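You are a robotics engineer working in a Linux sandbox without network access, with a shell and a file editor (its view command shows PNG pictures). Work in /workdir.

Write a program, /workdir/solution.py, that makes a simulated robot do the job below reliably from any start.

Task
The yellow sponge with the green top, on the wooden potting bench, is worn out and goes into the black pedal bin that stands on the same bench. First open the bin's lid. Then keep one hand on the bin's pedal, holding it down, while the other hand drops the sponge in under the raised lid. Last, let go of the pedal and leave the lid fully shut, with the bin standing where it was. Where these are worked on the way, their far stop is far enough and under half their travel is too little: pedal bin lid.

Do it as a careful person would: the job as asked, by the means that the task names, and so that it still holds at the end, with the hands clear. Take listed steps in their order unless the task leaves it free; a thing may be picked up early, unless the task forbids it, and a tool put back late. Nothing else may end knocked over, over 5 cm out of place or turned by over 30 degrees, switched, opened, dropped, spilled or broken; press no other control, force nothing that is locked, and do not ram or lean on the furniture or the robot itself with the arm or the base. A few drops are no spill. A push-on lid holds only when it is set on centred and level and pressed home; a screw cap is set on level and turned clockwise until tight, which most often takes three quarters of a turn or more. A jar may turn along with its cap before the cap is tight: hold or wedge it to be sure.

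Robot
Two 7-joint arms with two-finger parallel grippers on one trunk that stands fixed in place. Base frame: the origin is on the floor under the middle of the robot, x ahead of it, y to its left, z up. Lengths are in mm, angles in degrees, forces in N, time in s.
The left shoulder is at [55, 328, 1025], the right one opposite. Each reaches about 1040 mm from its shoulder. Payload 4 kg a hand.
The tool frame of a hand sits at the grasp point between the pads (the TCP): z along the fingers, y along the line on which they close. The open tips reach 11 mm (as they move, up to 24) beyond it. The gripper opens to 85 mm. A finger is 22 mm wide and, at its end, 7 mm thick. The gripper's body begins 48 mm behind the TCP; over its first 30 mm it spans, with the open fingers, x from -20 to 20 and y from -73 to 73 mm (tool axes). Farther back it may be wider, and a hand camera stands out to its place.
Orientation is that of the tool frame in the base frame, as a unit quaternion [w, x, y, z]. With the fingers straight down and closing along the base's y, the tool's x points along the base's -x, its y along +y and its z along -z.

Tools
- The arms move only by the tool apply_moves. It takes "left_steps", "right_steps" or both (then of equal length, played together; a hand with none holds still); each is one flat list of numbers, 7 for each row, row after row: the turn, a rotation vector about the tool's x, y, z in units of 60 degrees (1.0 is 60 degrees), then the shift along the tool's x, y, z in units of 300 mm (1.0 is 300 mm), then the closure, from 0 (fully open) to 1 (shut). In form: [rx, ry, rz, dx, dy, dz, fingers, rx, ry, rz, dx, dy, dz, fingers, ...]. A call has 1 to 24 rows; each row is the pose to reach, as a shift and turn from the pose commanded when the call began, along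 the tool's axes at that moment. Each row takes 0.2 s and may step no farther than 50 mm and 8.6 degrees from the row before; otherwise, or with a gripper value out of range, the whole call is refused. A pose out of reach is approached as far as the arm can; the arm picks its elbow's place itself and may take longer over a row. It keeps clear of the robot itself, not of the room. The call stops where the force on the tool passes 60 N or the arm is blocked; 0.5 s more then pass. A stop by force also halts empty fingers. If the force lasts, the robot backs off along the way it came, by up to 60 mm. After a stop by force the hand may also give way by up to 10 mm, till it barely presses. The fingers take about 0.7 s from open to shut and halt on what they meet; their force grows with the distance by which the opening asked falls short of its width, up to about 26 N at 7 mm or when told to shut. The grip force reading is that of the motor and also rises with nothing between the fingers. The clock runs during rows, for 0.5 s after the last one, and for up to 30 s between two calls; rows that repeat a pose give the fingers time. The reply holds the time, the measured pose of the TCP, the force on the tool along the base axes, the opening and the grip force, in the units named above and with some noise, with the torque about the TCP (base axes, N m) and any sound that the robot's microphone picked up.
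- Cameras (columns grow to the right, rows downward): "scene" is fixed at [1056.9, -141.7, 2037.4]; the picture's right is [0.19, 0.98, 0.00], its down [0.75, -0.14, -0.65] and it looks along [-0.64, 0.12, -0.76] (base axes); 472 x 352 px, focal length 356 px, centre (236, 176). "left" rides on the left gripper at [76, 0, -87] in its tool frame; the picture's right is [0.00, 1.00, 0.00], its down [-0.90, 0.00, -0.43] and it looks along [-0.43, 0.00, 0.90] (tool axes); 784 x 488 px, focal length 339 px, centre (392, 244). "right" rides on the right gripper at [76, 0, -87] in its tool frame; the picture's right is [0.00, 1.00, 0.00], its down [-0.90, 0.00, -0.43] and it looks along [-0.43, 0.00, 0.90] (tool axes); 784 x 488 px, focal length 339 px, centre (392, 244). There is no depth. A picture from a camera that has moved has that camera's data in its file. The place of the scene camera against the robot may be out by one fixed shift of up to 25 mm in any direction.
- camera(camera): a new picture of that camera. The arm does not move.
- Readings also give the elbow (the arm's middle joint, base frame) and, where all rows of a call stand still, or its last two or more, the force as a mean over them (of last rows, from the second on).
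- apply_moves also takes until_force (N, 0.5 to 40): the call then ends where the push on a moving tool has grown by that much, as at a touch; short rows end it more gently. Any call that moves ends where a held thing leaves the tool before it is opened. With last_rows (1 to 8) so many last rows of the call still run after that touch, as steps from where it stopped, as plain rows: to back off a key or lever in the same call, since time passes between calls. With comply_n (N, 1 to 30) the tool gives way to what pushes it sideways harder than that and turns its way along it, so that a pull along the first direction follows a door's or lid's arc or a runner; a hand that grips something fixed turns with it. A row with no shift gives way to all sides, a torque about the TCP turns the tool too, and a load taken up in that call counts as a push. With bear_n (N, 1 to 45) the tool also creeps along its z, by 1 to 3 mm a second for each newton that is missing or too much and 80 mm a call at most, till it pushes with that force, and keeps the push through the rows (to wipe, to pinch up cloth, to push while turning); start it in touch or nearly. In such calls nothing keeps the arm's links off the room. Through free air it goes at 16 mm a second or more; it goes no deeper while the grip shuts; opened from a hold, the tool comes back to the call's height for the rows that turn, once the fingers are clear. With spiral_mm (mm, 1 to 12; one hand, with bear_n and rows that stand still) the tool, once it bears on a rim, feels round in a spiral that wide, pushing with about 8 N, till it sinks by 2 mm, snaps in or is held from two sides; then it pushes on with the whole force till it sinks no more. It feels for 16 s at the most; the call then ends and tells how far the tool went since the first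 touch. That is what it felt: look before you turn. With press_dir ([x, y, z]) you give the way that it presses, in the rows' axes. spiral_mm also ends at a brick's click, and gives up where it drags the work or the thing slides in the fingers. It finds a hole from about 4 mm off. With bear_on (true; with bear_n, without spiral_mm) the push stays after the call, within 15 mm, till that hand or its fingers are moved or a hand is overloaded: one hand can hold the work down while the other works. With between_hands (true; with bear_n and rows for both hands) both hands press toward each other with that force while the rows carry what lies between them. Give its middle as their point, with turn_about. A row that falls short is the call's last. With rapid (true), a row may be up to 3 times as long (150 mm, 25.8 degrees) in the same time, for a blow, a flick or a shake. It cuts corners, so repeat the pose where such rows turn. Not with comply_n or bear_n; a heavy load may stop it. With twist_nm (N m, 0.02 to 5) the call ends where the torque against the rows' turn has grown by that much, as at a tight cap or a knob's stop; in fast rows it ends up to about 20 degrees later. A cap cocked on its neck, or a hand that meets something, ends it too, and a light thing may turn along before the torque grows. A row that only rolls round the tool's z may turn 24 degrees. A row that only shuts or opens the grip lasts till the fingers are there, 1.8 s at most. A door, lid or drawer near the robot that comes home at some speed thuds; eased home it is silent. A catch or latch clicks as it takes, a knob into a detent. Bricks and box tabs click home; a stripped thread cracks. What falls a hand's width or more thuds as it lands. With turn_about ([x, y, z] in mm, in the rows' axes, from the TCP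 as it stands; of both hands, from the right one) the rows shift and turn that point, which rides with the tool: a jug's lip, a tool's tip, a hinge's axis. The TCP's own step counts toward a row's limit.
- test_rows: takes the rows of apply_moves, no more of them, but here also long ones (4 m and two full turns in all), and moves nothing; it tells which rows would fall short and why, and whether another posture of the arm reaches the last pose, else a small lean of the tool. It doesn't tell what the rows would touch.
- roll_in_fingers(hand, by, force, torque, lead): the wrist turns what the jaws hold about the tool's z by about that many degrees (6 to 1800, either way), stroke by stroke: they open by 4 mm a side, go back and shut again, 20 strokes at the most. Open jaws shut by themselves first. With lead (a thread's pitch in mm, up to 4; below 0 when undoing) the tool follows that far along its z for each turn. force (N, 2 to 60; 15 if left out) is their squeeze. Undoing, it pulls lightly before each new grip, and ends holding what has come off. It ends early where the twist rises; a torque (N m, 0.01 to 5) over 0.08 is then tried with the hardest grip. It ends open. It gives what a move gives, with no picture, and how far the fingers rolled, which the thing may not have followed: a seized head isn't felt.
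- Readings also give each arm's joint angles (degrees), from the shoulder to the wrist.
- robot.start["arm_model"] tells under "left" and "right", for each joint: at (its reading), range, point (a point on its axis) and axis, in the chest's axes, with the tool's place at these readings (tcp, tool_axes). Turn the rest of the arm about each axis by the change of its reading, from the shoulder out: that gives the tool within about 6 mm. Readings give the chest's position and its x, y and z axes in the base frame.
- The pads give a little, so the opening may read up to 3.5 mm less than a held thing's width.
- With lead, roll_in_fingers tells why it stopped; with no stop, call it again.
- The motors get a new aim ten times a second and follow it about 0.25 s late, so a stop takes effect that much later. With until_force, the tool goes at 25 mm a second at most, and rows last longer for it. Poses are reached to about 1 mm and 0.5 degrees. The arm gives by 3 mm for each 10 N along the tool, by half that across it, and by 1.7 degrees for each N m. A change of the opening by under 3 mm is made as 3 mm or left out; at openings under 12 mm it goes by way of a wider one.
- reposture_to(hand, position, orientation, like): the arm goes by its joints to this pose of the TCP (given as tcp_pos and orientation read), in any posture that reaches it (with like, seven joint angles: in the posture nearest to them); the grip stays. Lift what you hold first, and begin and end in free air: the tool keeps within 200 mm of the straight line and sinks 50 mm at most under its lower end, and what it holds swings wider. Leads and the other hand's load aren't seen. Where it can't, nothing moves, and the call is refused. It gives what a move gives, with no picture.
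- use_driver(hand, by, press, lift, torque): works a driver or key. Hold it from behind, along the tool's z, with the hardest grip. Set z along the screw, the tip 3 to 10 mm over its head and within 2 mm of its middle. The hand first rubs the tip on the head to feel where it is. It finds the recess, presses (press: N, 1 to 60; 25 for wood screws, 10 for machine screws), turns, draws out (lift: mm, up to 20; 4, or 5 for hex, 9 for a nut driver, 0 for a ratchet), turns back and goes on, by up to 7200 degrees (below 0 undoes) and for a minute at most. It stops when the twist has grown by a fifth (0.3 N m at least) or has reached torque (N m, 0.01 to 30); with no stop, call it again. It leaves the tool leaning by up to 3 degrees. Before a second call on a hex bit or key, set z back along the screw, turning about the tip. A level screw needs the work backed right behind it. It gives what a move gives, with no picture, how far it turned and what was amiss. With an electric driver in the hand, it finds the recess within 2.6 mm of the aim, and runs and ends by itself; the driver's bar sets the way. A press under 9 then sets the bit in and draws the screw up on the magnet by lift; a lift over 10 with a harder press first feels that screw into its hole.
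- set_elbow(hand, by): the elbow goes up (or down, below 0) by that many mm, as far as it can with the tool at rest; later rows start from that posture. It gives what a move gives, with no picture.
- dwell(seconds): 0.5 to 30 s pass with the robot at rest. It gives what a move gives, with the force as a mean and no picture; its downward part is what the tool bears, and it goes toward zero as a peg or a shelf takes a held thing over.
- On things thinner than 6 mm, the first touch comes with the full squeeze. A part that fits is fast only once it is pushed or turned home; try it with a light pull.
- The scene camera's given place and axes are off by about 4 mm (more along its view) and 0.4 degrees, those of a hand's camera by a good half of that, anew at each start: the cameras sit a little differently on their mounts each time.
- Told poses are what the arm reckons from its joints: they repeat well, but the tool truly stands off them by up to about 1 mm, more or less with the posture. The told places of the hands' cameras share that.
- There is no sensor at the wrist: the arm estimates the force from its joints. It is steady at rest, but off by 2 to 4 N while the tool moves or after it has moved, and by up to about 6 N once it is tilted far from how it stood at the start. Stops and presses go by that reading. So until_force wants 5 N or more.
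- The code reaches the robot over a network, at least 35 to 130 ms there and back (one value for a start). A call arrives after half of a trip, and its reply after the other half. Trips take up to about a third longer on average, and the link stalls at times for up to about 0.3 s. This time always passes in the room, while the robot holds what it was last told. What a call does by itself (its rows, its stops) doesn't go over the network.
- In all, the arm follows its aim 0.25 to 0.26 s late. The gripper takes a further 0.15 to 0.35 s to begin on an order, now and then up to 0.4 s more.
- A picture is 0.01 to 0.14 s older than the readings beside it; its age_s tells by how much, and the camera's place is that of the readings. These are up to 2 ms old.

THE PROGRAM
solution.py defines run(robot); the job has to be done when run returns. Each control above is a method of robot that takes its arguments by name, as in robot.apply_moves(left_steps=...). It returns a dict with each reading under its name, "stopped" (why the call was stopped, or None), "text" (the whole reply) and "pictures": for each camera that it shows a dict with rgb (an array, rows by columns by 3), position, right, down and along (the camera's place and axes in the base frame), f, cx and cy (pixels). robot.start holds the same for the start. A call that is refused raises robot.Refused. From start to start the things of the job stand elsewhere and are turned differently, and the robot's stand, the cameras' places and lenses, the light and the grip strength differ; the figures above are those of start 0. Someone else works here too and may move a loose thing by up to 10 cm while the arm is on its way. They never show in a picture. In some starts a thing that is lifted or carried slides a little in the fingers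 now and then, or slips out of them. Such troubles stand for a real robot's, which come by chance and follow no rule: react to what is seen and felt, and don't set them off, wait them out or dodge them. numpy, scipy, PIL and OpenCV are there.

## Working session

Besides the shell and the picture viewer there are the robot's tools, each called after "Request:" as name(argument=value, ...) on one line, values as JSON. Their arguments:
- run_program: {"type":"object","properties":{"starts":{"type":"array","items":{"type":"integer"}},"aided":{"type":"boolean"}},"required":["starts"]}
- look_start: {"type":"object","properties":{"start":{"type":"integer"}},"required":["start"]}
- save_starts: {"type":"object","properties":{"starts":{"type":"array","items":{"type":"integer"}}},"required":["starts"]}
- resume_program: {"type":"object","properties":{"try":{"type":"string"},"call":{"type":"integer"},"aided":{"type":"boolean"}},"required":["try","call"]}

Start 0 reads:
time: 0.0
left_tcp_pos: [373.6, 335.1, 1129.4]
left_orientation: [0.0, -0.004, 1.0, -0.002]
left_contact_force: [0.0, 0.0, 0.0]
left_moment: [0.0, 0.0, 0.0]
left_width: 85.2
left_gripper_force: 0.0
left_joint angles: [-106.7, -14.6, -83.5, 89.8, -14.7, 91.9, -157.4]
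left_elbow: [82.0, 219.1, 1430.1]
right_tcp_pos: [373.5, -335.0, 1129.4]
right_orientation: [0.001, -0.001, 1.0, 0.001]
right_contact_force: [0.0, 0.0, 0.0]
right_moment: [0.0, 0.0, 0.0]
right_width: 85.2
right_gripper_force: 0.1
right_joint angles: [-109.7, -22.0, -76.3, 89.9, -21.5, 95.2, -147.5]
right_elbow: [105.0, -173.0, 1412.8]
chest position: [0.0, 0.1, 1025.0]
chest axes: [[1.0, 0.0, 0.0], [0.0, 1.0, 0.0], [0.0, 0.0, 1.0]]
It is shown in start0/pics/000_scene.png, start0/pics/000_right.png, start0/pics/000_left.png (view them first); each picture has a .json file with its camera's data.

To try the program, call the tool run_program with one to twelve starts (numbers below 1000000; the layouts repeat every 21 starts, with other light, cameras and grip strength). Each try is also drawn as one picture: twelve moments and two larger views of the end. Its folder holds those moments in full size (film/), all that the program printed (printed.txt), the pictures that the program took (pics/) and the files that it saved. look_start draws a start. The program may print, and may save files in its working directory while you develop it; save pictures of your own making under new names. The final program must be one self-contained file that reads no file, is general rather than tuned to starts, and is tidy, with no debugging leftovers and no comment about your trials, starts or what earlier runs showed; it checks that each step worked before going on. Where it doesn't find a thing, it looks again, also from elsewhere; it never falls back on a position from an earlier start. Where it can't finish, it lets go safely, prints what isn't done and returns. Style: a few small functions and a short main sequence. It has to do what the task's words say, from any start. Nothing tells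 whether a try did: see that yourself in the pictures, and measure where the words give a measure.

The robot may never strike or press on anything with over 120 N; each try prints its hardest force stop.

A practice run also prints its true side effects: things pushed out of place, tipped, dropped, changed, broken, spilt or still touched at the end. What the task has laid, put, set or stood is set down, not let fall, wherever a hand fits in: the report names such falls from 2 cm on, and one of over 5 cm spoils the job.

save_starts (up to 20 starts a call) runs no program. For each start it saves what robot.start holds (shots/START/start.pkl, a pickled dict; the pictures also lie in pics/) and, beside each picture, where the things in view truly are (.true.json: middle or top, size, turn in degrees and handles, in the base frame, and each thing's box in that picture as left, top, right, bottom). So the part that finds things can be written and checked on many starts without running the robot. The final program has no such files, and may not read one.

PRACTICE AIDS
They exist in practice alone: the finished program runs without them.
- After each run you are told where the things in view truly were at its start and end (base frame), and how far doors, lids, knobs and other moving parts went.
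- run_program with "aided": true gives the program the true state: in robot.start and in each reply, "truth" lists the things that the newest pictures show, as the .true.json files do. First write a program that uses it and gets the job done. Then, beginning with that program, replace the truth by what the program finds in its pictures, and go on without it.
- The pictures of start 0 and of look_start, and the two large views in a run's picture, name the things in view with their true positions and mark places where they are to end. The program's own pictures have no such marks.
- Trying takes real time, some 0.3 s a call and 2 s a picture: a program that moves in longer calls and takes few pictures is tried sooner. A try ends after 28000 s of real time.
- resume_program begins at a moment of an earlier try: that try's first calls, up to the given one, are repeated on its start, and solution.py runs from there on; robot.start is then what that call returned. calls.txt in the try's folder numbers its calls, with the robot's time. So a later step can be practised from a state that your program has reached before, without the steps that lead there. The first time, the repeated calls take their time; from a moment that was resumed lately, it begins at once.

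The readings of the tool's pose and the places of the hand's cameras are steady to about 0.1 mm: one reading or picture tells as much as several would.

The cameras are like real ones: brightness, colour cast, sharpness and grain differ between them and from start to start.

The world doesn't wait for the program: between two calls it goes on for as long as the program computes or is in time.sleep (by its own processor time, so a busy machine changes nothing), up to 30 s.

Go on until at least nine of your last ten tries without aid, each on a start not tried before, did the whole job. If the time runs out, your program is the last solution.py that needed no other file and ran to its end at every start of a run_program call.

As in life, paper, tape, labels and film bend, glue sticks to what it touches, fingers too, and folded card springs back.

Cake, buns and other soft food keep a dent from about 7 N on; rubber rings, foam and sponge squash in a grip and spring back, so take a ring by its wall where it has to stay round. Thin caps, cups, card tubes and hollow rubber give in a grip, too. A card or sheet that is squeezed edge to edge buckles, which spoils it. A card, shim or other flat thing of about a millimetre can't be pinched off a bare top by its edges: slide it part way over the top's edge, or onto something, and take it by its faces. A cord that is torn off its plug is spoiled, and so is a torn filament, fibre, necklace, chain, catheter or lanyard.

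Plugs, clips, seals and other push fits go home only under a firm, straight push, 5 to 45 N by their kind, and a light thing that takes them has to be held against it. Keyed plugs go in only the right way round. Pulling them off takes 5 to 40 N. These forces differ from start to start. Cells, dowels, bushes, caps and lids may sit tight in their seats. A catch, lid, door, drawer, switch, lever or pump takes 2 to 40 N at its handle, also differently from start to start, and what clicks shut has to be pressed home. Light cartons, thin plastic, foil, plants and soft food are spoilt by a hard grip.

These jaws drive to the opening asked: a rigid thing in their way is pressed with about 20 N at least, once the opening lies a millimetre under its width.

```bash
cd /workdir; ls -laR . | head -50; cat start0/pics/*.json; nproc; python3 -c "import cv2, scipy, numpy; print(cv2.__version__, scipy.__version__, numpy.__version__)"
```

```text
.:
total 16
drwxr-xr-x  4 agent agent 4096 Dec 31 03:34 .
drwxr-xr-x 22 root  root  4096 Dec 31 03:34 ..
drwxr-xr-x  2 agent agent 4096 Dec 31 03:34 pics
drwxr-xr-x  3 agent agent 4096 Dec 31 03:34 start0

./pics:
total 8
drwxr-xr-x 2 agent agent 4096 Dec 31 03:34 .
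drwxr-xr-x 4 agent agent 4096 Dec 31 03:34 ..

./start0:
total 12
drwxr-xr-x 3 agent agent 4096 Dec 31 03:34 .
drwxr-xr-x 4 agent agent 4096 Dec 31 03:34 ..
drwxr-xr-x 2 agent agent 4096 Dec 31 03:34 pics

./start0/pics:
total 1264
drwxr-xr-x 2 agent agent   4096 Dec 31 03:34 .
drwxr-xr-x 3 agent agent   4096 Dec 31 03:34 ..
-rw-r--r-- 1 agent agent    193 Jan  1  1970 000_left.json
-rw-r--r-- 1 agent agent 469587 Jan  1  1970 000_left.png
-rw-r--r-- 1 agent agent    194 Jan  1  1970 000_right.json
-rw-r--r-- 1 agent agent 533367 Jan  1  1970 000_right.png
-rw-r--r-- 1 agent agent    197 Jan  1  1970 000_scene.json
-rw-r--r-- 1 agent agent 264225 Jan  1  1970 000_scene.png
{"position": [296.9, 334.9, 1216.6], "right": [-0.0061, 1.0, -0.0041], "down": [0.9023, 0.0073, 0.431], "along": [0.431, -0.0009, -0.9023], "f": 338.6, "cx": 392.0, "cy": 244.0, "age_s": 0.042}{"position": [297.8, -334.5, 1215.9], "right": [-0.0011, 1.0, 0.0009], "down": [0.9019, 0.0005, 0.4318], "along": [0.4318, 0.0013, -0.9019], "f": 338.6, "cx": 392.0, "cy": 244.0, "age_s": 0.047}{"position": [1056.9, -141.7, 2037.4], "right": [0.1871, 0.9823, 0.0], "down": [0.7488, -0.1426, -0.6472], "along": [-0.6358, 0.1211, -0.7623], "f": 356.4, "cx": 236.0, "cy": 176.0, "age_s": 0.026}2
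4.12.0 1.16.1 2.3.5
```

View /workdir/start0/pics/000_scene.png

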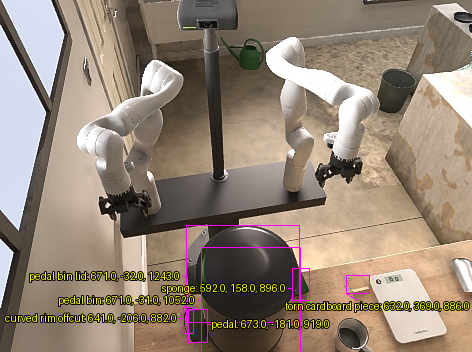

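View /workdir/start0/pics/000_left.png

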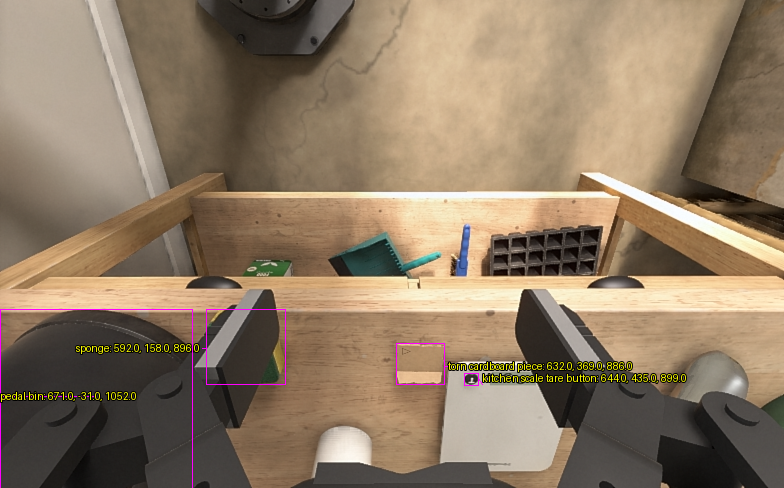

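View /workdir/start0/pics/000_right.png

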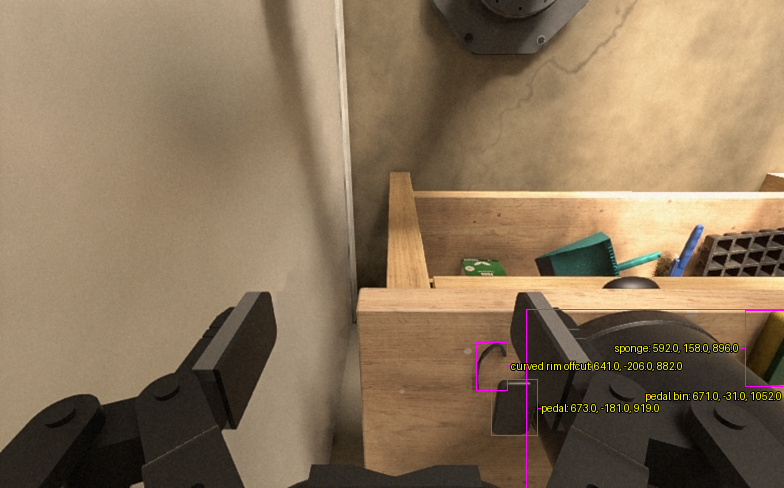

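Request:
save_starts(starts=[0,1,2,3,4,5,6,7,8,9,10,11,12,13,14,15,16,17,18,19])

```text
shots/0: start.pkl, pics/000_scene.true.json, pics/000_right.true.json, pics/000_left.true.json
shots/1: start.pkl, pics/000_scene.true.json, pics/000_right.true.json, pics/000_left.true.json
shots/2: start.pkl, pics/000_scene.true.json, pics/000_right.true.json, pics/000_left.true.json
shots/3: start.pkl, pics/000_scene.true.json, pics/000_right.true.json, pics/000_left.true.json
shots/4: start.pkl, pics/000_scene.true.json, pics/000_right.true.json, pics/000_left.true.json
shots/5: start.pkl, pics/000_scene.true.json, pics/000_right.true.json, pics/000_left.true.json
shots/6: start.pkl, pics/000_scene.true.json, pics/000_right.true.json, pics/000_left.true.json
shots/7: start.pkl, pics/000_scene.true.json, pics/000_right.true.json, pics/000_left.true.json
shots/8: start.pkl, pics/000_scene.true.json, pics/000_right.true.json, pics/000_left.true.json
shots/9: start.pkl, pics/000_scene.true.json, pics/000_right.true.json, pics/000_left.true.json
shots/10: start.pkl, pics/000_scene.true.json, pics/000_right.true.json, pics/000_left.true.json
shots/11: start.pkl, pics/000_scene.true.json, pics/000_right.true.json, pics/000_left.true.json
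shots/12: start.pkl, pics/000_scene.true.json, pics/000_right.true.json, pics/000_left.true.json
shots/13: start.pkl, pics/000_scene.true.json, pics/000_right.true.json, pics/000_left.true.json
shots/14: start.pkl, pics/000_scene.true.json, pics/000_right.true.json, pics/000_left.true.json
shots/15: start.pkl, pics/000_scene.true.json, pics/000_right.true.json, pics/000_left.true.json
shots/16: start.pkl, pics/000_scene.true.json, pics/000_right.true.json, pics/000_left.true.json
shots/17: start.pkl, pics/000_scene.true.json, pics/000_right.true.json, pics/000_left.true.json
shots/18: start.pkl, pics/000_scene.true.json, pics/000_right.true.json, pics/000_left.true.json
shots/19: start.pkl, pics/000_scene.true.json, pics/000_right.true.json, pics/000_left.true.json
```

Request:
save_starts(starts=[20,21,22,23,24,25,26,27,28,29,30,31,32,33,34,35,36,37,38,39])

```text
shots/20: start.pkl, pics/000_scene.true.json, pics/000_right.true.json, pics/000_left.true.json
shots/21: start.pkl, pics/000_scene.true.json, pics/000_right.true.json, pics/000_left.true.json
shots/22: start.pkl, pics/000_scene.true.json, pics/000_right.true.json, pics/000_left.true.json
shots/23: start.pkl, pics/000_scene.true.json, pics/000_right.true.json, pics/000_left.true.json
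shots/24: start.pkl, pics/000_scene.true.json, pics/000_right.true.json, pics/000_left.true.json
shots/25: start.pkl, pics/000_scene.true.json, pics/000_right.true.json, pics/000_left.true.json
shots/26: start.pkl, pics/000_scene.true.json, pics/000_right.true.json, pics/000_left.true.json
shots/27: start.pkl, pics/000_scene.true.json, pics/000_right.true.json, pics/000_left.true.json
shots/28: start.pkl, pics/000_scene.true.json, pics/000_right.true.json, pics/000_left.true.json
shots/29: start.pkl, pics/000_scene.true.json, pics/000_right.true.json, pics/000_left.true.json
shots/30: start.pkl, pics/000_scene.true.json, pics/000_right.true.json, pics/000_left.true.json
shots/31: start.pkl, pics/000_scene.true.json, pics/000_right.true.json, pics/000_left.true.json
shots/32: start.pkl, pics/000_scene.true.json, pics/000_right.true.json, pics/000_left.true.json
shots/33: start.pkl, pics/000_scene.true.json, pics/000_right.true.json, pics/000_left.true.json
shots/34: start.pkl, pics/000_scene.true.json, pics/000_right.true.json, pics/000_left.true.json
shots/35: start.pkl, pics/000_scene.true.json, pics/000_right.true.json, pics/000_left.true.json
shots/36: start.pkl, pics/000_scene.true.json, pics/000_right.true.json, pics/000_left.true.json
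shots/37: start.pkl, pics/000_scene.true.json, pics/000_right.true.json, pics/000_left.true.json
shots/38: start.pkl, pics/000_scene.true.json, pics/000_right.true.json, pics/000_left.true.json
shots/39: start.pkl, pics/000_scene.true.json, pics/000_right.true.json, pics/000_left.true.json
```

```bash
cd /workdir; ls -R shots/0; for f in shots/0/pics/*.true.json; do echo $f; cat $f; echo; done; python3 -c "
import pickle
s=pickle.load(open('shots/0/start.pkl','rb'))
for k,v in s.items():
    if k=='pictures':
        for c,p in v.items(): print(c,{a:(b if a!='rgb' else b.shape) for a,b in p.items()})
    else: print(k,':',v)
"
```

```text
shots/0:
pics
start.pkl

shots/0/pics:
000_left.json
000_left.png
000_left.true.json
000_right.json
000_right.png
000_right.true.json
000_scene.json
000_scene.png
000_scene.true.json
shots/0/pics/000_left.true.json
{"time_s": 0.0, "things": [{"name": "pedal bin lid", "centre": [671.0, -32.0, 1243.0], "handles": [[673.0, -168.0, 1231.0]], "moves": "turns", "axis": [-1.0, -0.01, 0.0], "pivot": [669.0, 94.0, 1229.0], "now": -0.0, "shut_open": [0.0, 94.0]}, {"name": "pedal", "centre": [673.0, -181.0, 919.0], "handles": [[673.0, -184.0, 924.0]], "moves": "turns", "axis": [1.0, 0.01, 0.0], "pivot": [670.0, 64.0, 916.0], "now": -0.0, "shut_open": [0.0, 6.0]}, {"name": "sponge", "centre": [592.0, 158.0, 896.0], "corners": [[634.0, 192.0, 897.0], [545.0, 184.0, 909.0], [550.0, 124.0, 883.0], [639.0, 132.0, 883.0]], "top_z": 912.0, "box": [206, 309, 285, 384]}, {"name": "pedal bin", "centre": [671.0, -31.0, 1052.0], "size": [250.0, 250.0, 345.0], "yaw": 1.0, "tilt": 0, "foot_top_z": [880.0, 1225.0], "box": [0, 309, 192, 488]}, {"name": "torn cardboard piece", "centre": [632.0, 369.0, 886.0], "size": [60.0, 62.0, 13.0], "yaw": 0.0, "tilt": 1, "foot_top_z":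 [879.0, 893.0], "box": [396, 343, 444, 384]}, {"name": "kitchen scale tare button", "centre": [644.0, 435.0, 899.0], "handles": [[644.0, 435.0, 901.0]], "moves": "slides", "axis": [0.0, 0.0, -1.0], "now": -0.0, "shut_open": [0.0, 2.0], "box": [464, 373, 478, 385]}, {"name": "curved rim offcut", "centre": [641.0, -206.0, 882.0], "size": [83.0, 37.0, 4.0], "yaw": 0.0, "tilt": 0, "foot_top_z": [880.0, 884.0]}]}
shots/0/pics/000_right.true.json
{"time_s": 0.0, "things": [{"name": "pedal bin lid", "centre": [671.0, -32.0, 1243.0], "handles": [[673.0, -168.0, 1231.0]], "moves": "turns", "axis": [-1.0, -0.01, 0.0], "pivot": [669.0, 94.0, 1229.0], "now": -0.0, "shut_open": [0.0, 94.0]}, {"name": "pedal", "centre": [673.0, -181.0, 919.0], "handles": [[673.0, -184.0, 924.0]], "moves": "turns", "axis": [1.0, 0.01, 0.0], "pivot": [670.0, 64.0, 916.0], "now": -0.0, "shut_open": [0.0, 6.0], "box": [491, 379, 537, 435]}, {"name": "sponge", "centre": [592.0, 158.0, 896.0], "corners": [[634.0, 192.0, 897.0], [545.0, 184.0, 909.0], [550.0, 124.0, 883.0], [639.0, 132.0, 883.0]], "top_z": 912.0, "box": [745, 310, 784, 386]}, {"name": "pedal bin", "centre": [671.0, -31.0, 1052.0], "size": [250.0, 250.0, 345.0], "yaw": 1.0, "tilt": 0, "foot_top_z": [880.0, 1225.0], "box": [526, 309, 784, 488]}, {"name": "torn cardboard piece", "centre": [632.0, 369.0, 886.0], "size": [60.0, 62.0, 13.0], "yaw": 0.0, "tilt": 1, "foot_top_z": [879.0, 893.0]}, {"name": "kitchen scale tare button", "centre": [644.0, 435.0, 899.0], "handles": [[644.0, 435.0, 901.0]], "moves": "slides", "axis": [0.0, 0.0, -1.0], "now": -0.0, "shut_open": [0.0, 2.0]}, {"name": "curved rim offcut", "centre": [641.0, -206.0, 882.0], "size": [83.0, 37.0, 4.0], "yaw": 0.0, "tilt": 0, "foot_top_z": [880.0, 884.0], "box": [476, 342, 507,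 390]}]}
shots/0/pics/000_scene.true.json
{"time_s": 0.0, "things": [{"name": "pedal bin lid", "centre": [671.0, -32.0, 1243.0], "handles": [[673.0, -168.0, 1231.0]], "moves": "turns", "axis": [-1.0, -0.01, 0.0], "pivot": [669.0, 94.0, 1229.0], "now": -0.0, "shut_open": [0.0, 94.0], "box": [186, 225, 299, 322]}, {"name": "pedal", "centre": [673.0, -181.0, 919.0], "handles": [[673.0, -184.0, 924.0]], "moves": "turns", "axis": [1.0, 0.01, 0.0], "pivot": [670.0, 64.0, 916.0], "now": -0.0, "shut_open": [0.0, 6.0], "box": [188, 309, 207, 342]}, {"name": "sponge", "centre": [592.0, 158.0, 896.0], "corners": [[634.0, 192.0, 897.0], [545.0, 184.0, 909.0], [550.0, 124.0, 883.0], [639.0, 132.0, 883.0]], "top_z": 912.0, "box": [292, 268, 309, 300]}, {"name": "pedal bin", "centre": [671.0, -31.0, 1052.0], "size": [250.0, 250.0, 345.0], "yaw": 1.0, "tilt": 0, "foot_top_z": [880.0, 1225.0], "box": [201, 247, 300, 352]}, {"name": "torn cardboard piece", "centre": [632.0, 369.0, 886.0], "size": [60.0, 62.0, 13.0], "yaw": 0.0, "tilt": 1, "foot_top_z": [879.0, 893.0], "box": [346, 275, 369, 293]}, {"name": "kitchen scale tare button", "centre": [644.0, 435.0, 899.0], "handles": [[644.0, 435.0, 901.0]], "moves": "slides", "axis": [0.0, 0.0, -1.0], "now": -0.0, "shut_open": [0.0, 2.0]}, {"name": "curved rim offcut", "centre": [641.0, -206.0, 882.0], "size": [83.0, 37.0, 4.0], "yaw": 0.0, "tilt": 0, "foot_top_z": [880.0, 884.0], "box": [183, 307, 193, 333]}]}
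stopped : None
text : time: 0.0
left_tcp_pos: [373.6, 335.1, 1129.4]
left_orientation: [0.0, -0.004, 1.0, -0.002]
left_contact_force: [0.0, 0.0, 0.0]
left_moment: [0.0, 0.0, 0.0]
left_width: 85.2
left_gripper_force: 0.0
left_joint angles: [-106.7, -14.6, -83.5, 89.8, -14.7, 91.9, -157.4]
left_elbow: [82.0, 219.1, 1430.1]
right_tcp_pos: [373.5, -335.0, 1129.4]
right_orientation: [0.001, -0.001, 1.0, 0.001]
right_contact_force: [0.0, 0.0, 0.0]
right_moment: [0.0, 0.0, 0.0]
right_width: 85.2
right_gripper_force: 0.1
right_joint angles: [-109.7, -22.0, -76.3, 89.9, -21.5, 95.2, -147.5]
right_elbow: [105.0, -173.0, 1412.8]
chest position: [0.0, 0.1, 1025.0]
chest axes: [[1.0, 0.0, 0.0], [0.0, 1.0, 0.0], [0.0, 0.0, 1.0]]
time : 0.0
left_tcp_pos : [373.6, 335.1, 1129.4]
left_orientation : [0.0, -0.004, 1.0, -0.002]
left_contact_force : [0.0, 0.0, 0.0]
left_moment : [0.0, 0.0, 0.0]
left_width : 85.2
left_gripper_force : 0.0
left_joint angles : [-106.7, -14.6, -83.5, 89.8, -14.7, 91.9, -157.4]
left_elbow : [82.0, 219.1, 1430.1]
right_tcp_pos : [373.5, -335.0, 1129.4]
right_orientation : [0.001, -0.001, 1.0, 0.001]
right_contact_force : [0.0, 0.0, 0.0]
right_moment : [0.0, 0.0, 0.0]
right_width : 85.2
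right_gripper_force : 0.1
right_joint angles : [-109.7, -22.0, -76.3, 89.9, -21.5, 95.2, -147.5]
right_elbow : [105.0, -173.0, 1412.8]
chest position : [0.0, 0.1, 1025.0]
chest axes : [[1.0, 0.0, 0.0], [0.0, 1.0, 0.0], [0.0, 0.0, 1.0]]
scene {'position': array([1056.9, -141.7, 2037.4]), 'right': array([0.1871, 0.9823, 0.    ]), 'down': array([ 0.7488, -0.1426, -0.6472]), 'along': array([-0.6358,  0.1211, -0.7623]), 'f': 356.4, 'cx': 236.0, 'cy': 176.0, 'age_s': 0.026, 'rgb': (352, 472, 3)}
right {'position': array([ 297.8, -334.5, 1215.9]), 'right': array([-1.1e-03,  1.0e+00,  9.0e-04]), 'down': array([9.019e-01, 5.000e-04, 4.318e-01]), 'along': array([ 0.4318,  0.0013, -0.9019]), 'f': 338.6, 'cx': 392.0, 'cy': 244.0, 'age_s': 0.047, 'rgb': (488, 784, 3)}
left {'position': array([ 296.9,  334.9, 1216.6]), 'right': array([-0.0061,  1.    , -0.0041]), 'down': array([0.9023, 0.0073, 0.431 ]), 'along': array([ 4.310e-01, -9.000e-04, -9.023e-01]), 'f': 338.6, 'cx': 392.0, 'cy': 244.0, 'age_s': 0.042, 'rgb': (488, 784, 3)}
arm_model : {'left': {'at': [-106.74, -14.6, -83.5, 89.78, -14.7, 91.93, -157.38], 'range': [[-175.0, 175.0], [-126.0, 126.0], [-175.0, 175.0], [2.0, 145.0], [-175.0, 175.0], [-117.0, 117.0], [-175.0, 175.0]], 'point': [[60.0, 330.0, -128.4], [54.9, 328.5, 0.0], [64.0, 275.8, 203.6], [81.8, 219.4, 405.6], [276.0, 295.0, 410.7], [373.6, 336.2, 414.1], [373.6, 335.5, 246.7]], 'axis': [[0.0, 0.0, -1.0], [-0.9576, -0.2881, 0.0], [0.0726, -0.2415, 0.9677], [-0.3854, 0.8881, 0.2505], [0.9202, 0.3902, 0.0322], [-0.3903, 0.9207, -0.0032], [-0.0001, -0.0035, -1.0]], 'slides': [False, False, False, False, False, False, False], 'tcp': [373.6, 335.0, 104.6], 'tool_axes': [[-1.0, -0.0062, 0.0001], [-0.0062, 1.0, -0.0034], [-0.0001, -0.0035, -1.0]]}, 'right': {'at': [-109.69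, -21.99, -76.28, 89.87, -21.54, 95.22, -147.54], 'range': [[-175.0, 175.0], [-126.0, 126.0], [-175.0, 175.0], [2.0, 145.0], [-175.0, 175.0], [-117.0, 117.0], [-175.0, 175.0]], 'point': [[60.0, -330.0, -128.4], [54.9, -328.2, 0.0], [75.5, -251.9, 195.1], [105.4, -172.8, 387.8], [284.0, -279.1, 404.5], [373.2, -335.5, 414.1], [373.4, -335.1, 246.6]], 'axis': [[0.0, 0.0, 1.0], [0.9415, -0.3369, 0.0], [-0.1262, -0.3526, -0.9272], [0.5268, 0.7682, -0.3638], [-0.8408, 0.5336, -0.091], [0.5357, 0.8444, 0.0019], [-0.001, -0.0016, 1.0]], 'slides': [False, False, False, False, False, False, False], 'tcp': [373.6, -334.8, 104.6], 'tool_axes': [[-1.0, -0.0013, -0.001], [-0.0013, 1.0, 0.0016], [0.001, 0.0016, -1.0]]}}
```

```bash
cd /workdir; cat > summ.py <<'E'
import pickle, json, numpy as np
for i in range(40):
    s=pickle.load(open(f'shots/{i}/start.pkl','rb'))
    T={}
    for c in ['scene','left','right']:
        for t in json.load(open(f'shots/{i}/pics/000_{c}.true.json'))['things']:
            T.setdefault(t['name'],t)
    b=T.get('pedal bin',{});p=T.get('pedal',{});sp=T.get('sponge',{});l=T.get('pedal bin lid',{})
    print(i,'bin',b.get('centre'),b.get('size'),b.get('yaw'),b.get('foot_top_z'),'ped',p.get('handles'),p.get('shut_open'),'lid',l.get('shut_open'),'sp',sp.get('centre'),sp.get('top_z'))
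    print('     ',s['left_tcp_pos'],s['right_tcp_pos'],s['chest position'],s['pictures']['scene']['position'], [ (k,v['centre']) for k,v in T.items() if k not in('pedal bin','pedal','sponge','pedal bin lid')])
E
python3 summ.py
cat > mont.py <<'E'
import sys, pickle, numpy as np, cv2
def mont(ims,cols):
    h,w=ims[0].shape[:2]
    while len(ims)%cols: ims.append(np.zeros_like(ims[0]))
    return np.vstack([np.hstack(ims[i:i+cols]) for i in range(0,len(ims),cols)])
if __name__=='__main__':
    for cam in ['scene','left','right']:
        for k,rg in enumerate([range(0,12),range(12,21)]):
            ims=[]
            for i in rg:
                im=pickle.load(open(f'shots/{i}/start.pkl','rb'))['pictures'][cam]['rgb'][:,:,::-1].copy()
                if cam!='scene': im=cv2.resize(im,None,fx=.7,fy=.7,interpolation=cv2.INTER_AREA)
                cv2.putText(im,str(i),(5,20),0,.7,(0,255,255),2)
                ims.append(im)
            cv2.imwrite(f'pics/m_{cam}_{k}.png',mont(ims,3 if cam!='scene' else 4))
E
python3 mont.py
```

```text
0 bin [671.0, -31.0, 1052.0] [250.0, 250.0, 345.0] 1.0 [880.0, 1225.0] ped [[673.0, -184.0, 924.0]] [0.0, 6.0] lid [0.0, 94.0] sp [592.0, 158.0, 896.0] 912.0
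      [373.6, 335.1, 1129.4] [373.5, -335.0, 1129.4] [0.0, 0.1, 1025.0] [1056.9 -141.7 2037.4] [('torn cardboard piece', [632.0, 369.0, 886.0]), ('kitchen scale tare button', [644.0, 435.0, 899.0]), ('curved rim offcut', [641.0, -206.0, 882.0])]
1 bin [680.0, -120.0, 1052.0] [250.0, 250.0, 345.0] -90.0 [880.0, 1225.0] ped [[527.0, -120.0, 924.0]] [0.0, 6.0] lid [0.0, 94.0] sp [561.0, 76.0, 896.0] 912.0
      [374.0, 335.3, 1129.6] [373.5, -334.6, 1129.4] [0.0, -0.2, 1024.9] [  81.8 -490.9 1950.2] [('kitchen scale tare button', [544.0, 285.0, 899.0]), ('curved rim offcut', [541.0, -356.0, 882.0]), ('torn cardboard piece', [532.0, 219.0, 886.0]), ('kitchen scale', [630.0, 340.0, 889.0]), ('soil scoop', [620.0, 580.0, 901.0]), ('enamel mug', [710.0, 120.0, 920.0])]
2 bin [730.0, -120.0, 1052.0] [250.0, 250.0, 345.0] -90.0 [880.0, 1225.0] ped [[577.0, -120.0, 924.0]] [0.0, 6.0] lid [0.0, 94.0] sp [613.0, 110.0, 896.0] 912.0
      [373.7, 334.8, 1129.2] [373.8, -335.1, 1129.9] [0.0, 0.1, 1024.7] [ 816.9  673.4 1910. ] [('kitchen scale tare button', [594.0, 285.0, 899.0]), ('curved rim offcut', [591.0, -356.0, 882.0]), ('torn cardboard piece', [582.0, 219.0, 886.0]), ('kitchen scale', [680.0, 340.0, 889.0]), ('soil scoop', [670.0, 580.0, 901.0])]
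3 bin [608.0, -222.0, 1052.0] [250.0, 250.0, 345.0] 178.0 [880.0, 1225.0] ped [[614.0, -69.0, 924.0]] [0.0, 6.0] lid [0.0, 94.0] sp [560.0, -7.0, 896.0] 912.0
      [373.3, 335.7, 1129.3] [373.7, -334.6, 1129.0] [0.0, -0.1, 1024.6] [ 847.9  633.6 1951.7] [('curved rim offcut', [541.0, -456.0, 882.0]), ('kitchen scale', [630.0, 240.0, 889.0]), ('torn cardboard piece', [532.0, 119.0, 886.0]), ('soil scoop', [620.0, 480.0, 901.0])]
4 bin [680.0, -170.0, 1052.0] [250.0, 250.0, 345.0] -90.0 [880.0, 1225.0] ped [[527.0, -170.0, 924.0]] [0.0, 6.0] lid [0.0, 94.0] sp [527.0, 19.0, 896.0] 912.0
      [373.5, 335.5, 1129.6] [373.6, -335.3, 1129.2] [-0.1, 0.0, 1024.8] [ 754.1  789.5 1779.3] [('curved rim offcut', [541.0, -406.0, 882.0]), ('kitchen scale tare button', [544.0, 235.0, 899.0]), ('torn cardboard piece', [532.0, 169.0, 886.0]), ('kitchen scale', [630.0, 290.0, 889.0]), ('soil scoop', [620.0, 530.0, 901.0])]
5 bin [730.0, -120.0, 1052.0] [250.0, 250.0, 345.0] -90.0 [880.0, 1225.0] ped [[577.0, -120.0, 924.0]] [0.0, 6.0] lid [0.0, 94.0] sp [564.0, 105.0, 896.0] 912.0
      [373.9, 335.6, 1129.5] [373.4, -334.9, 1129.4] [-0.1, -0.1, 1024.7] [  58.  -461.5 1926.6] [('kitchen scale tare button', [594.0, 285.0, 899.0]), ('curved rim offcut', [591.0, -356.0, 882.0]), ('torn cardboard piece', [582.0, 219.0, 886.0]), ('kitchen scale', [680.0, 340.0, 889.0]), ('soil scoop', [670.0, 580.0, 901.0])]
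6 bin [680.0, -170.0, 1052.0] [250.0, 250.0, 345.0] -90.0 [880.0, 1225.0] ped [[527.0, -170.0, 924.0]] [0.0, 6.0] lid [0.0, 94.0] sp [547.0, 15.0, 896.0] 912.0
      [373.8, 335.1, 1129.6] [373.8, -335.4, 1129.2] [-0.1, 0.1, 1024.7] [ 771.5  517.6 2066.6] [('curved rim offcut', [541.0, -406.0, 882.0]), ('kitchen scale tare button', [544.0, 235.0, 899.0]), ('torn cardboard piece', [532.0, 169.0, 886.0]), ('kitchen scale', [630.0, 290.0, 889.0]), ('soil scoop', [620.0, 530.0, 901.0])]
7 bin [627.0, -26.0, 1052.0] [250.0, 250.0, 345.0] -164.0 [880.0, 1225.0] ped [[584.0, 121.0, 924.0]] [0.0, 6.0] lid [0.0, 94.0] sp [597.0, 232.0, 896.0] 912.0
      [373.3, 335.2, 1129.5] [373.6, -335.3, 1129.1] [-0.1, 0.1, 1024.9] [ 959.1  406.5 2041.9] [('kitchen scale tare button', [594.0, 385.0, 899.0]), ('torn cardboard piece', [582.0, 319.0, 886.0]), ('curved rim offcut', [591.0, -256.0, 882.0]), ('kitchen scale', [680.0, 440.0, 889.0])]
8 bin [659.0, -86.0, 1052.0] [250.0, 250.0, 345.0] 2.0 [880.0, 1225.0] ped [[665.0, -239.0, 924.0]] [0.0, 6.0] lid [0.0, 94.0] sp [667.0, 150.0, 896.0] 912.0
      [373.6, 335.4, 1129.5] [373.9, -335.6, 1129.3] [0.0, 0.1, 1024.9] [ 448.  -261.5 2164.5] [('kitchen scale tare button', [644.0, 335.0, 899.0]), ('curved rim offcut', [641.0, -306.0, 882.0]), ('torn cardboard piece', [632.0, 269.0, 886.0]), ('kitchen scale', [730.0, 390.0, 889.0])]
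9 bin [730.0, -220.0, 1052.0] [250.0, 250.0, 345.0] -90.0 [880.0, 1225.0] ped [[577.0, -220.0, 924.0]] [0.0, 6.0] lid [0.0, 94.0] sp [598.0, -26.0, 896.0] 912.0
      [373.3, 335.1, 1129.2] [373.9, -335.4, 1129.4] [0.1, 0.1, 1024.7] [ 388.5 -550.6 2071.8] [('curved rim offcut', [591.0, -456.0, 882.0]), ('torn cardboard piece', [582.0, 119.0, 886.0]), ('kitchen scale', [680.0, 240.0, 889.0]), ('soil scoop', [670.0, 480.0, 901.0])]
10 bin [680.0, -120.0, 1052.0] [250.0, 250.0, 345.0] -90.0 [880.0, 1225.0] ped [[527.0, -120.0, 924.0]] [0.0, 6.0] lid [0.0, 94.0] sp [542.0, 114.0, 896.0] 912.0
      [373.2, 335.3, 1129.7] [373.4, -335.3, 1129.4] [0.1, 0.3, 1024.9] [ 880.2  583.6 1950.3] [('kitchen scale tare button', [544.0, 285.0, 899.0]), ('curved rim offcut', [541.0, -356.0, 882.0]), ('torn cardboard piece', [532.0, 219.0, 886.0]), ('kitchen scale', [630.0, 340.0, 889.0]), ('soil scoop', [620.0, 580.0, 901.0]), ('enamel mug', [710.0, 120.0, 920.0])]
11 bin [680.0, -70.0, 1052.0] [250.0, 250.0, 345.0] -90.0 [880.0, 1225.0] ped [[527.0, -70.0, 924.0]] [0.0, 6.0] lid [0.0, 94.0] sp [495.0, 61.0, 896.0] 912.0
      [373.5, 335.5, 1129.3] [374.1, -335.2, 1129.2] [-0.0, -0.0, 1024.9] [ 452.6  792.4 2312.6] [('kitchen scale tare button', [544.0, 335.0, 899.0]), ('curved rim offcut', [541.0, -306.0, 882.0]), ('torn cardboard piece', [532.0, 269.0, 886.0]), ('kitchen scale', [630.0, 390.0, 889.0]), ('enamel mug', [710.0, 170.0, 920.0])]
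12 bin [730.0, -120.0, 1052.0] [250.0, 250.0, 345.0] -90.0 [880.0, 1225.0] ped [[577.0, -120.0, 924.0]] [0.0, 6.0] lid [0.0, 94.0] sp [586.0, 110.0, 896.0] 912.0
      [373.4, 335.3, 1129.3] [373.2, -335.9, 1129.1] [-0.0, 0.2, 1024.8] [ 285.5  499.9 2032. ] [('kitchen scale tare button', [594.0, 285.0, 899.0]), ('curved rim offcut', [591.0, -356.0, 882.0]), ('torn cardboard piece', [582.0, 219.0, 886.0]), ('kitchen scale', [680.0, 340.0, 889.0]), ('soil scoop', [670.0, 580.0, 901.0])]
13 bin [615.0, -112.0, 1052.0] [250.0, 250.0, 345.0] -165.0 [880.0, 1225.0] ped [[576.0, 36.0, 924.0]] [0.0, 6.0] lid [0.0, 94.0] sp [560.0, 127.0, 896.0] 912.0
      [373.8, 335.2, 1129.4] [373.4, -334.9, 1129.2] [0.1, -0.1, 1024.8] [ 766.6  725.2 2319.5] [('kitchen scale tare button', [594.0, 285.0, 899.0]), ('curved rim offcut', [591.0, -356.0, 882.0]), ('torn cardboard piece', [582.0, 219.0, 886.0]), ('kitchen scale', [680.0, 340.0, 889.0]), ('soil scoop', [670.0, 580.0, 901.0])]
14 bin [684.0, -125.0, 1052.0] [250.0, 250.0, 345.0] -98.0 [880.0, 1225.0] ped [[533.0, -103.0, 924.0]] [0.0, 6.0] lid [0.0, 94.0] sp [651.0, 105.0, 896.0] 912.0
      [373.7, 335.7, 1129.4] [374.2, -335.0, 1129.5] [0.1, 0.1, 1024.7] [ 696.9  794.5 1769.4] [('kitchen scale tare button', [644.0, 335.0, 899.0]), ('curved rim offcut', [641.0, -306.0, 882.0]), ('torn cardboard piece', [632.0, 269.0, 886.0]), ('kitchen scale', [730.0, 390.0, 889.0])]
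15 bin [672.0, 361.0, 1052.0] [250.0, 250.0, 345.0] -45.0 [880.0, 1225.0] ped [[564.0, 252.0, 924.0]] [0.0, 6.0] lid [0.0, 94.0] sp [411.0, 433.0, 896.0] 912.0
      [373.6, 335.6, 1129.2] [373.3, -335.1, 1129.4] [-0.1, -0.0, 1024.9] [ 475.9  744.9 2131.7] [('torn cardboard piece', [327.0, 496.0, 886.0]), ('kitchen scale tare button', [289.0, 551.0, 899.0]), ('enamel mug', [523.0, 552.0, 920.0]), ('kitchen scale', [311.0, 651.0, 889.0])]
16 bin [730.0, -120.0, 1052.0] [250.0, 250.0, 345.0] -90.0 [880.0, 1225.0] ped [[577.0, -120.0, 924.0]] [0.0, 6.0] lid [0.0, 94.0] sp [535.0, 37.0, 896.0] 912.0
      [374.2, 335.2, 1130.1] [373.4, -335.7, 1128.7] [0.1, 0.0, 1024.9] [ 961.8  597.4 1922.2] [('kitchen scale tare button', [594.0, 285.0, 899.0]), ('curved rim offcut', [591.0, -356.0, 882.0]), ('torn cardboard piece', [582.0, 219.0, 886.0]), ('kitchen scale', [680.0, 340.0, 889.0]), ('soil scoop', [670.0, 580.0, 901.0])]
17 bin [573.0, -327.0, 1052.0] [250.0, 250.0, 345.0] 167.0 [880.0, 1225.0] ped [[608.0, -178.0, 924.0]] [0.0, 6.0] lid [0.0, 94.0] sp [512.0, -54.0, 896.0] 912.0
      [373.4, 335.7, 1129.4] [373.6, -334.6, 1128.6] [-0.0, -0.0, 1024.8] [ 936.1  283.8 2120.6] [('curved rim offcut', [541.0, -506.0, 882.0]), ('kitchen scale tare button', [544.0, 135.0, 899.0]), ('soil scoop', [620.0, 430.0, 901.0]), ('kitchen scale', [630.0, 190.0, 889.0]), ('torn cardboard piece', [532.0, 69.0, 886.0])]
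18 bin [673.0, -159.0, 1052.0] [250.0, 250.0, 345.0] -101.0 [880.0, 1225.0] ped [[523.0, -129.0, 924.0]] [0.0, 6.0] lid [0.0, 94.0] sp [626.0, 77.0, 896.0] 912.0
      [373.4, 335.5, 1129.5] [373.3, -335.1, 1129.1] [-0.1, 0.1, 1024.9] [ 788.9  511.1 2063.3] [('curved rim offcut', [641.0, -406.0, 882.0]), ('kitchen scale tare button', [644.0, 235.0, 899.0]), ('torn cardboard piece', [632.0, 169.0, 886.0]), ('kitchen scale', [730.0, 290.0, 889.0])]
19 bin [780.0, -270.0, 1052.0] [250.0, 250.0, 345.0] -90.0 [880.0, 1225.0] ped [[627.0, -270.0, 924.0]] [0.0, 6.0] lid [0.0, 94.0] sp [586.0, -59.0, 896.0] 912.0
      [373.4, 335.4, 1129.3] [373.1, -335.1, 1129.0] [-0.1, -0.1, 1024.8] [ 826.3 -588.4 2089.9] [('kitchen scale tare button', [644.0, 135.0, 899.0]), ('soil scoop', [720.0, 430.0, 901.0]), ('torn cardboard piece', [632.0, 69.0, 886.0])]
20 bin [730.0, -120.0, 1052.0] [250.0, 250.0, 345.0] -90.0 [880.0, 1225.0] ped [[577.0, -120.0, 924.0]] [0.0, 6.0] lid [0.0, 94.0] sp [604.0, 98.0, 896.0] 912.0
      [373.7, 335.2, 1129.5] [373.3, -335.1, 1129.4] [-0.0, 0.1, 1024.8] [ 198.2 -449.5 2022.4] [('kitchen scale tare button', [594.0, 285.0, 899.0]), ('curved rim offcut', [591.0, -356.0, 882.0]), ('torn cardboard piece', [582.0, 219.0, 886.0]), ('kitchen scale', [680.0, 340.0, 889.0]), ('soil scoop', [670.0, 580.0, 901.0])]
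21 bin [671.0, -31.0, 1052.0] [250.0, 250.0, 345.0] 1.0 [880.0, 1225.0] ped [[673.0, -184.0, 924.0]] [0.0, 6.0] lid [0.0, 94.0] sp [592.0, 158.0, 896.0] 912.0
      [373.4, 335.7, 1129.4] [374.2, -334.5, 1129.9] [0.1, -0.1, 1024.7] [ 365.8  552.4 1972.1] [('torn cardboard piece', [632.0, 369.0, 886.0]), ('kitchen scale tare button', [644.0, 435.0, 899.0]), ('curved rim offcut', [641.0, -206.0, 882.0])]
22 bin [680.0, -120.0, 1052.0] [250.0, 250.0, 345.0] -90.0 [880.0, 1225.0] ped [[527.0, -120.0, 924.0]] [0.0, 6.0] lid [0.0, 94.0] sp [561.0, 76.0, 896.0] 912.0
      [373.5, 335.3, 1129.4] [373.2, -335.4, 1129.0] [-0.1, -0.0, 1024.8] [ 679.1  529.3 2063.4] [('kitchen scale tare button', [544.0, 285.0, 899.0]), ('curved rim offcut', [541.0, -356.0, 882.0]), ('torn cardboard piece', [532.0, 219.0, 886.0]), ('kitchen scale', [630.0, 340.0, 889.0]), ('soil scoop', [620.0, 580.0, 901.0]), ('enamel mug', [710.0, 120.0, 920.0])]
23 bin [730.0, -120.0, 1052.0] [250.0, 250.0, 345.0] -90.0 [880.0, 1225.0] ped [[577.0, -120.0, 924.0]] [0.0, 6.0] lid [0.0, 94.0] sp [613.0, 110.0, 896.0] 912.0
      [373.9, 334.6, 1129.3] [373.4, -335.2, 1129.3] [-0.1, 0.1, 1024.8] [ 833.5  603.  1975.8] [('kitchen scale tare button', [594.0, 285.0, 899.0]), ('curved rim offcut', [591.0, -356.0, 882.0]), ('torn cardboard piece', [582.0, 219.0, 886.0]), ('kitchen scale', [680.0, 340.0, 889.0]), ('soil scoop', [670.0, 580.0, 901.0])]
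24 bin [608.0, -222.0, 1052.0] [250.0, 250.0, 345.0] 178.0 [880.0, 1225.0] ped [[614.0, -69.0, 924.0]] [0.0, 6.0] lid [0.0, 94.0] sp [560.0, -7.0, 896.0] 912.0
      [373.9, 335.3, 1129.8] [373.6, -335.3, 1129.3] [0.1, 0.0, 1025.0] [  69.  -351.2 2085.7] [('curved rim offcut', [541.0, -456.0, 882.0]), ('kitchen scale', [630.0, 240.0, 889.0]), ('torn cardboard piece', [532.0, 119.0, 886.0]), ('soil scoop', [620.0, 480.0, 901.0])]
25 bin [680.0, -170.0, 1052.0] [250.0, 250.0, 345.0] -90.0 [880.0, 1225.0] ped [[527.0, -170.0, 924.0]] [0.0, 6.0] lid [0.0, 94.0] sp [527.0, 19.0, 896.0] 912.0
      [373.3, 335.7, 1129.4] [374.1, -334.9, 1129.2] [0.0, -0.1, 1024.7] [ 314.5 -492.7 2083. ] [('curved rim offcut', [541.0, -406.0, 882.0]), ('kitchen scale tare button', [544.0, 235.0, 899.0]), ('torn cardboard piece', [532.0, 169.0, 886.0]), ('kitchen scale', [630.0, 290.0, 889.0]), ('soil scoop', [620.0, 530.0, 901.0])]
26 bin [730.0, -120.0, 1052.0] [250.0, 250.0, 345.0] -90.0 [880.0, 1225.0] ped [[577.0, -120.0, 924.0]] [0.0, 6.0] lid [0.0, 94.0] sp [564.0, 105.0, 896.0] 912.0
      [373.9, 335.1, 1129.1] [372.4, -335.3, 1129.5] [-0.1, 0.1, 1024.7] [ 913.   927.3 2134.1] [('kitchen scale tare button', [594.0, 285.0, 899.0]), ('curved rim offcut', [591.0, -356.0, 882.0]), ('torn cardboard piece', [582.0, 219.0, 886.0]), ('kitchen scale', [680.0, 340.0, 889.0]), ('soil scoop', [670.0, 580.0, 901.0])]
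27 bin [680.0, -170.0, 1052.0] [250.0, 250.0, 345.0] -90.0 [880.0, 1225.0] ped [[527.0, -170.0, 924.0]] [0.0, 6.0] lid [0.0, 94.0] sp [547.0, 15.0, 896.0] 912.0
      [373.6, 335.4, 1129.5] [373.9, -335.5, 1129.5] [-0.2, -0.1, 1024.6] [ 754.   844.9 2266.9] [('curved rim offcut', [541.0, -406.0, 882.0]), ('kitchen scale tare button', [544.0, 235.0, 899.0]), ('torn cardboard piece', [532.0, 169.0, 886.0]), ('kitchen scale', [630.0, 290.0, 889.0]), ('soil scoop', [620.0, 530.0, 901.0])]
28 bin [627.0, -26.0, 1052.0] [250.0, 250.0, 345.0] -164.0 [880.0, 1225.0] ped [[584.0, 121.0, 924.0]] [0.0, 6.0] lid [0.0, 94.0] sp [597.0, 232.0, 896.0] 912.0
      [373.2, 336.2, 1129.5] [374.1, -335.4, 1129.5] [-0.0, -0.0, 1024.9] [ 818.9  639.8 1928.2] [('kitchen scale tare button', [594.0, 385.0, 899.0]), ('torn cardboard piece', [582.0, 319.0, 886.0]), ('curved rim offcut', [591.0, -256.0, 882.0]), ('kitchen scale', [680.0, 440.0, 889.0])]
29 bin [659.0, -86.0, 1052.0] [250.0, 250.0, 345.0] 2.0 [880.0, 1225.0] ped [[665.0, -239.0, 924.0]] [0.0, 6.0] lid [0.0, 94.0] sp [667.0, 150.0, 896.0] 912.0
      [373.4, 335.4, 1129.3] [374.0, -335.4, 1129.6] [-0.1, 0.0, 1024.7] [ 932.2  560.  1922.8] [('kitchen scale tare button', [644.0, 335.0, 899.0]), ('curved rim offcut', [641.0, -306.0, 882.0]), ('torn cardboard piece', [632.0, 269.0, 886.0]), ('kitchen scale', [730.0, 390.0, 889.0])]
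30 bin [730.0, -220.0, 1052.0] [250.0, 250.0, 345.0] -90.0 [880.0, 1225.0] ped [[577.0, -220.0, 924.0]] [0.0, 6.0] lid [0.0, 94.0] sp [598.0, -26.0, 896.0] 912.0
      [373.6, 335.2, 1129.6] [373.8, -335.5, 1129.5] [0.1, 0.3, 1024.9] [ 308.1  490.3 2080.6] [('curved rim offcut', [591.0, -456.0, 882.0]), ('kitchen scale tare button', [594.0, 185.0, 899.0]), ('torn cardboard piece', [582.0, 119.0, 886.0]), ('kitchen scale', [680.0, 240.0, 889.0]), ('soil scoop', [670.0, 480.0, 901.0])]
31 bin [680.0, -120.0, 1052.0] [250.0, 250.0, 345.0] -90.0 [880.0, 1225.0] ped [[527.0, -120.0, 924.0]] [0.0, 6.0] lid [0.0, 94.0] sp [542.0, 114.0, 896.0] 912.0
      [373.7, 334.8, 1129.4] [373.1, -335.1, 1129.2] [-0.1, 0.1, 1024.7] [ 727.8  615.  1982.7] [('kitchen scale tare button', [544.0, 285.0, 899.0]), ('curved rim offcut', [541.0, -356.0, 882.0]), ('torn cardboard piece', [532.0, 219.0, 886.0]), ('kitchen scale', [630.0, 340.0, 889.0]), ('soil scoop', [620.0, 580.0, 901.0]), ('enamel mug', [710.0, 120.0, 920.0])]
32 bin [680.0, -70.0, 1052.0] [250.0, 250.0, 345.0] -90.0 [880.0, 1225.0] ped [[527.0, -70.0, 924.0]] [0.0, 6.0] lid [0.0, 94.0] sp [495.0, 61.0, 896.0] 912.0
      [373.5, 335.4, 1129.4] [373.6, -335.5, 1129.5] [0.1, 0.0, 1024.8] [ 801.7  537.3 2016.8] [('kitchen scale tare button', [544.0, 335.0, 899.0]), ('curved rim offcut', [541.0, -306.0, 882.0]), ('torn cardboard piece', [532.0, 269.0, 886.0]), ('kitchen scale', [630.0, 390.0, 889.0]), ('enamel mug', [710.0, 170.0, 920.0])]
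33 bin [730.0, -120.0, 1052.0] [250.0, 250.0, 345.0] -90.0 [880.0, 1225.0] ped [[577.0, -120.0, 924.0]] [0.0, 6.0] lid [0.0, 94.0] sp [586.0, 110.0, 896.0] 912.0
      [373.6, 335.0, 1129.3] [373.8, -336.1, 1129.5] [-0.0, 0.0, 1024.9] [ 918.2  507.2 2019. ] [('kitchen scale tare button', [594.0, 285.0, 899.0]), ('curved rim offcut', [591.0, -356.0, 882.0]), ('torn cardboard piece', [582.0, 219.0, 886.0]), ('kitchen scale', [680.0, 340.0, 889.0]), ('soil scoop', [670.0, 580.0, 901.0])]
34 bin [615.0, -112.0, 1052.0] [250.0, 250.0, 345.0] -165.0 [880.0, 1225.0] ped [[576.0, 36.0, 924.0]] [0.0, 6.0] lid [0.0, 94.0] sp [560.0, 127.0, 896.0] 912.0
      [374.2, 335.5, 1129.8] [372.9, -335.2, 1129.7] [0.1, -0.1, 1024.8] [ 696.6  515.7 2047.8] [('kitchen scale tare button', [594.0, 285.0, 899.0]), ('curved rim offcut', [591.0, -356.0, 882.0]), ('torn cardboard piece', [582.0, 219.0, 886.0]), ('kitchen scale', [680.0, 340.0, 889.0]), ('soil scoop', [670.0, 580.0, 901.0])]
35 bin [684.0, -125.0, 1052.0] [250.0, 250.0, 345.0] -98.0 [880.0, 1225.0] ped [[533.0, -103.0, 924.0]] [0.0, 6.0] lid [0.0, 94.0] sp [651.0, 105.0, 896.0] 912.0
      [373.5, 335.2, 1129.8] [373.9, -335.2, 1129.4] [0.1, 0.1, 1024.8] [ 533.9  535.8 2071.4] [('kitchen scale tare button', [644.0, 335.0, 899.0]), ('curved rim offcut', [641.0, -306.0, 882.0]), ('torn cardboard piece', [632.0, 269.0, 886.0]), ('kitchen scale', [730.0, 390.0, 889.0])]
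36 bin [672.0, 361.0, 1052.0] [250.0, 250.0, 345.0] -45.0 [880.0, 1225.0] ped [[564.0, 252.0, 924.0]] [0.0, 6.0] lid [0.0, 94.0] sp [411.0, 433.0, 896.0] 912.0
      [373.8, 336.4, 1129.0] [373.4, -335.1, 1129.5] [-0.0, 0.1, 1024.8] [ -89.9  328.2 2136.3] [('torn cardboard piece', [327.0, 496.0, 886.0]), ('kitchen scale tare button', [289.0, 551.0, 899.0]), ('enamel mug', [523.0, 552.0, 920.0]), ('kitchen scale', [311.0, 651.0, 889.0])]
37 bin [730.0, -120.0, 1052.0] [250.0, 250.0, 345.0] -90.0 [880.0, 1225.0] ped [[577.0, -120.0, 924.0]] [0.0, 6.0] lid [0.0, 94.0] sp [535.0, 37.0, 896.0] 912.0
      [373.7, 335.6, 1129.2] [373.4, -335.4, 1129.0] [-0.0, -0.1, 1024.7] [ 914.6  424.2 2077.6] [('kitchen scale tare button', [594.0, 285.0, 899.0]), ('curved rim offcut', [591.0, -356.0, 882.0]), ('torn cardboard piece', [582.0, 219.0, 886.0]), ('kitchen scale', [680.0, 340.0, 889.0]), ('soil scoop', [670.0, 580.0, 901.0])]
38 bin [573.0, -327.0, 1052.0] [250.0, 250.0, 345.0] 167.0 [880.0, 1225.0] ped [[608.0, -178.0, 924.0]] [0.0, 6.0] lid [0.0, 94.0] sp [512.0, -54.0, 896.0] 912.0
      [373.6, 335.8, 1129.5] [373.6, -335.3, 1129.2] [0.2, 0.2, 1024.9] [ 346.3  472.2 2117.7] [('curved rim offcut', [541.0, -506.0, 882.0]), ('kitchen scale tare button', [544.0, 135.0, 899.0]), ('soil scoop', [620.0, 430.0, 901.0]), ('kitchen scale', [630.0, 190.0, 889.0]), ('torn cardboard piece', [532.0, 69.0, 886.0])]
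39 bin [673.0, -159.0, 1052.0] [250.0, 250.0, 345.0] -101.0 [880.0, 1225.0] ped [[523.0, -129.0, 924.0]] [0.0, 6.0] lid [0.0, 94.0] sp [626.0, 77.0, 896.0] 912.0
      [373.7, 335.7, 1130.1] [373.8, -335.5, 1129.5] [-0.2, 0.0, 1024.7] [ 899.5  568.6 1972.4] [('curved rim offcut', [641.0, -406.0, 882.0]), ('kitchen scale tare button', [644.0, 235.0, 899.0]), ('torn cardboard piece', [632.0, 169.0, 886.0]), ('kitchen scale', [730.0, 290.0, 889.0])]
```

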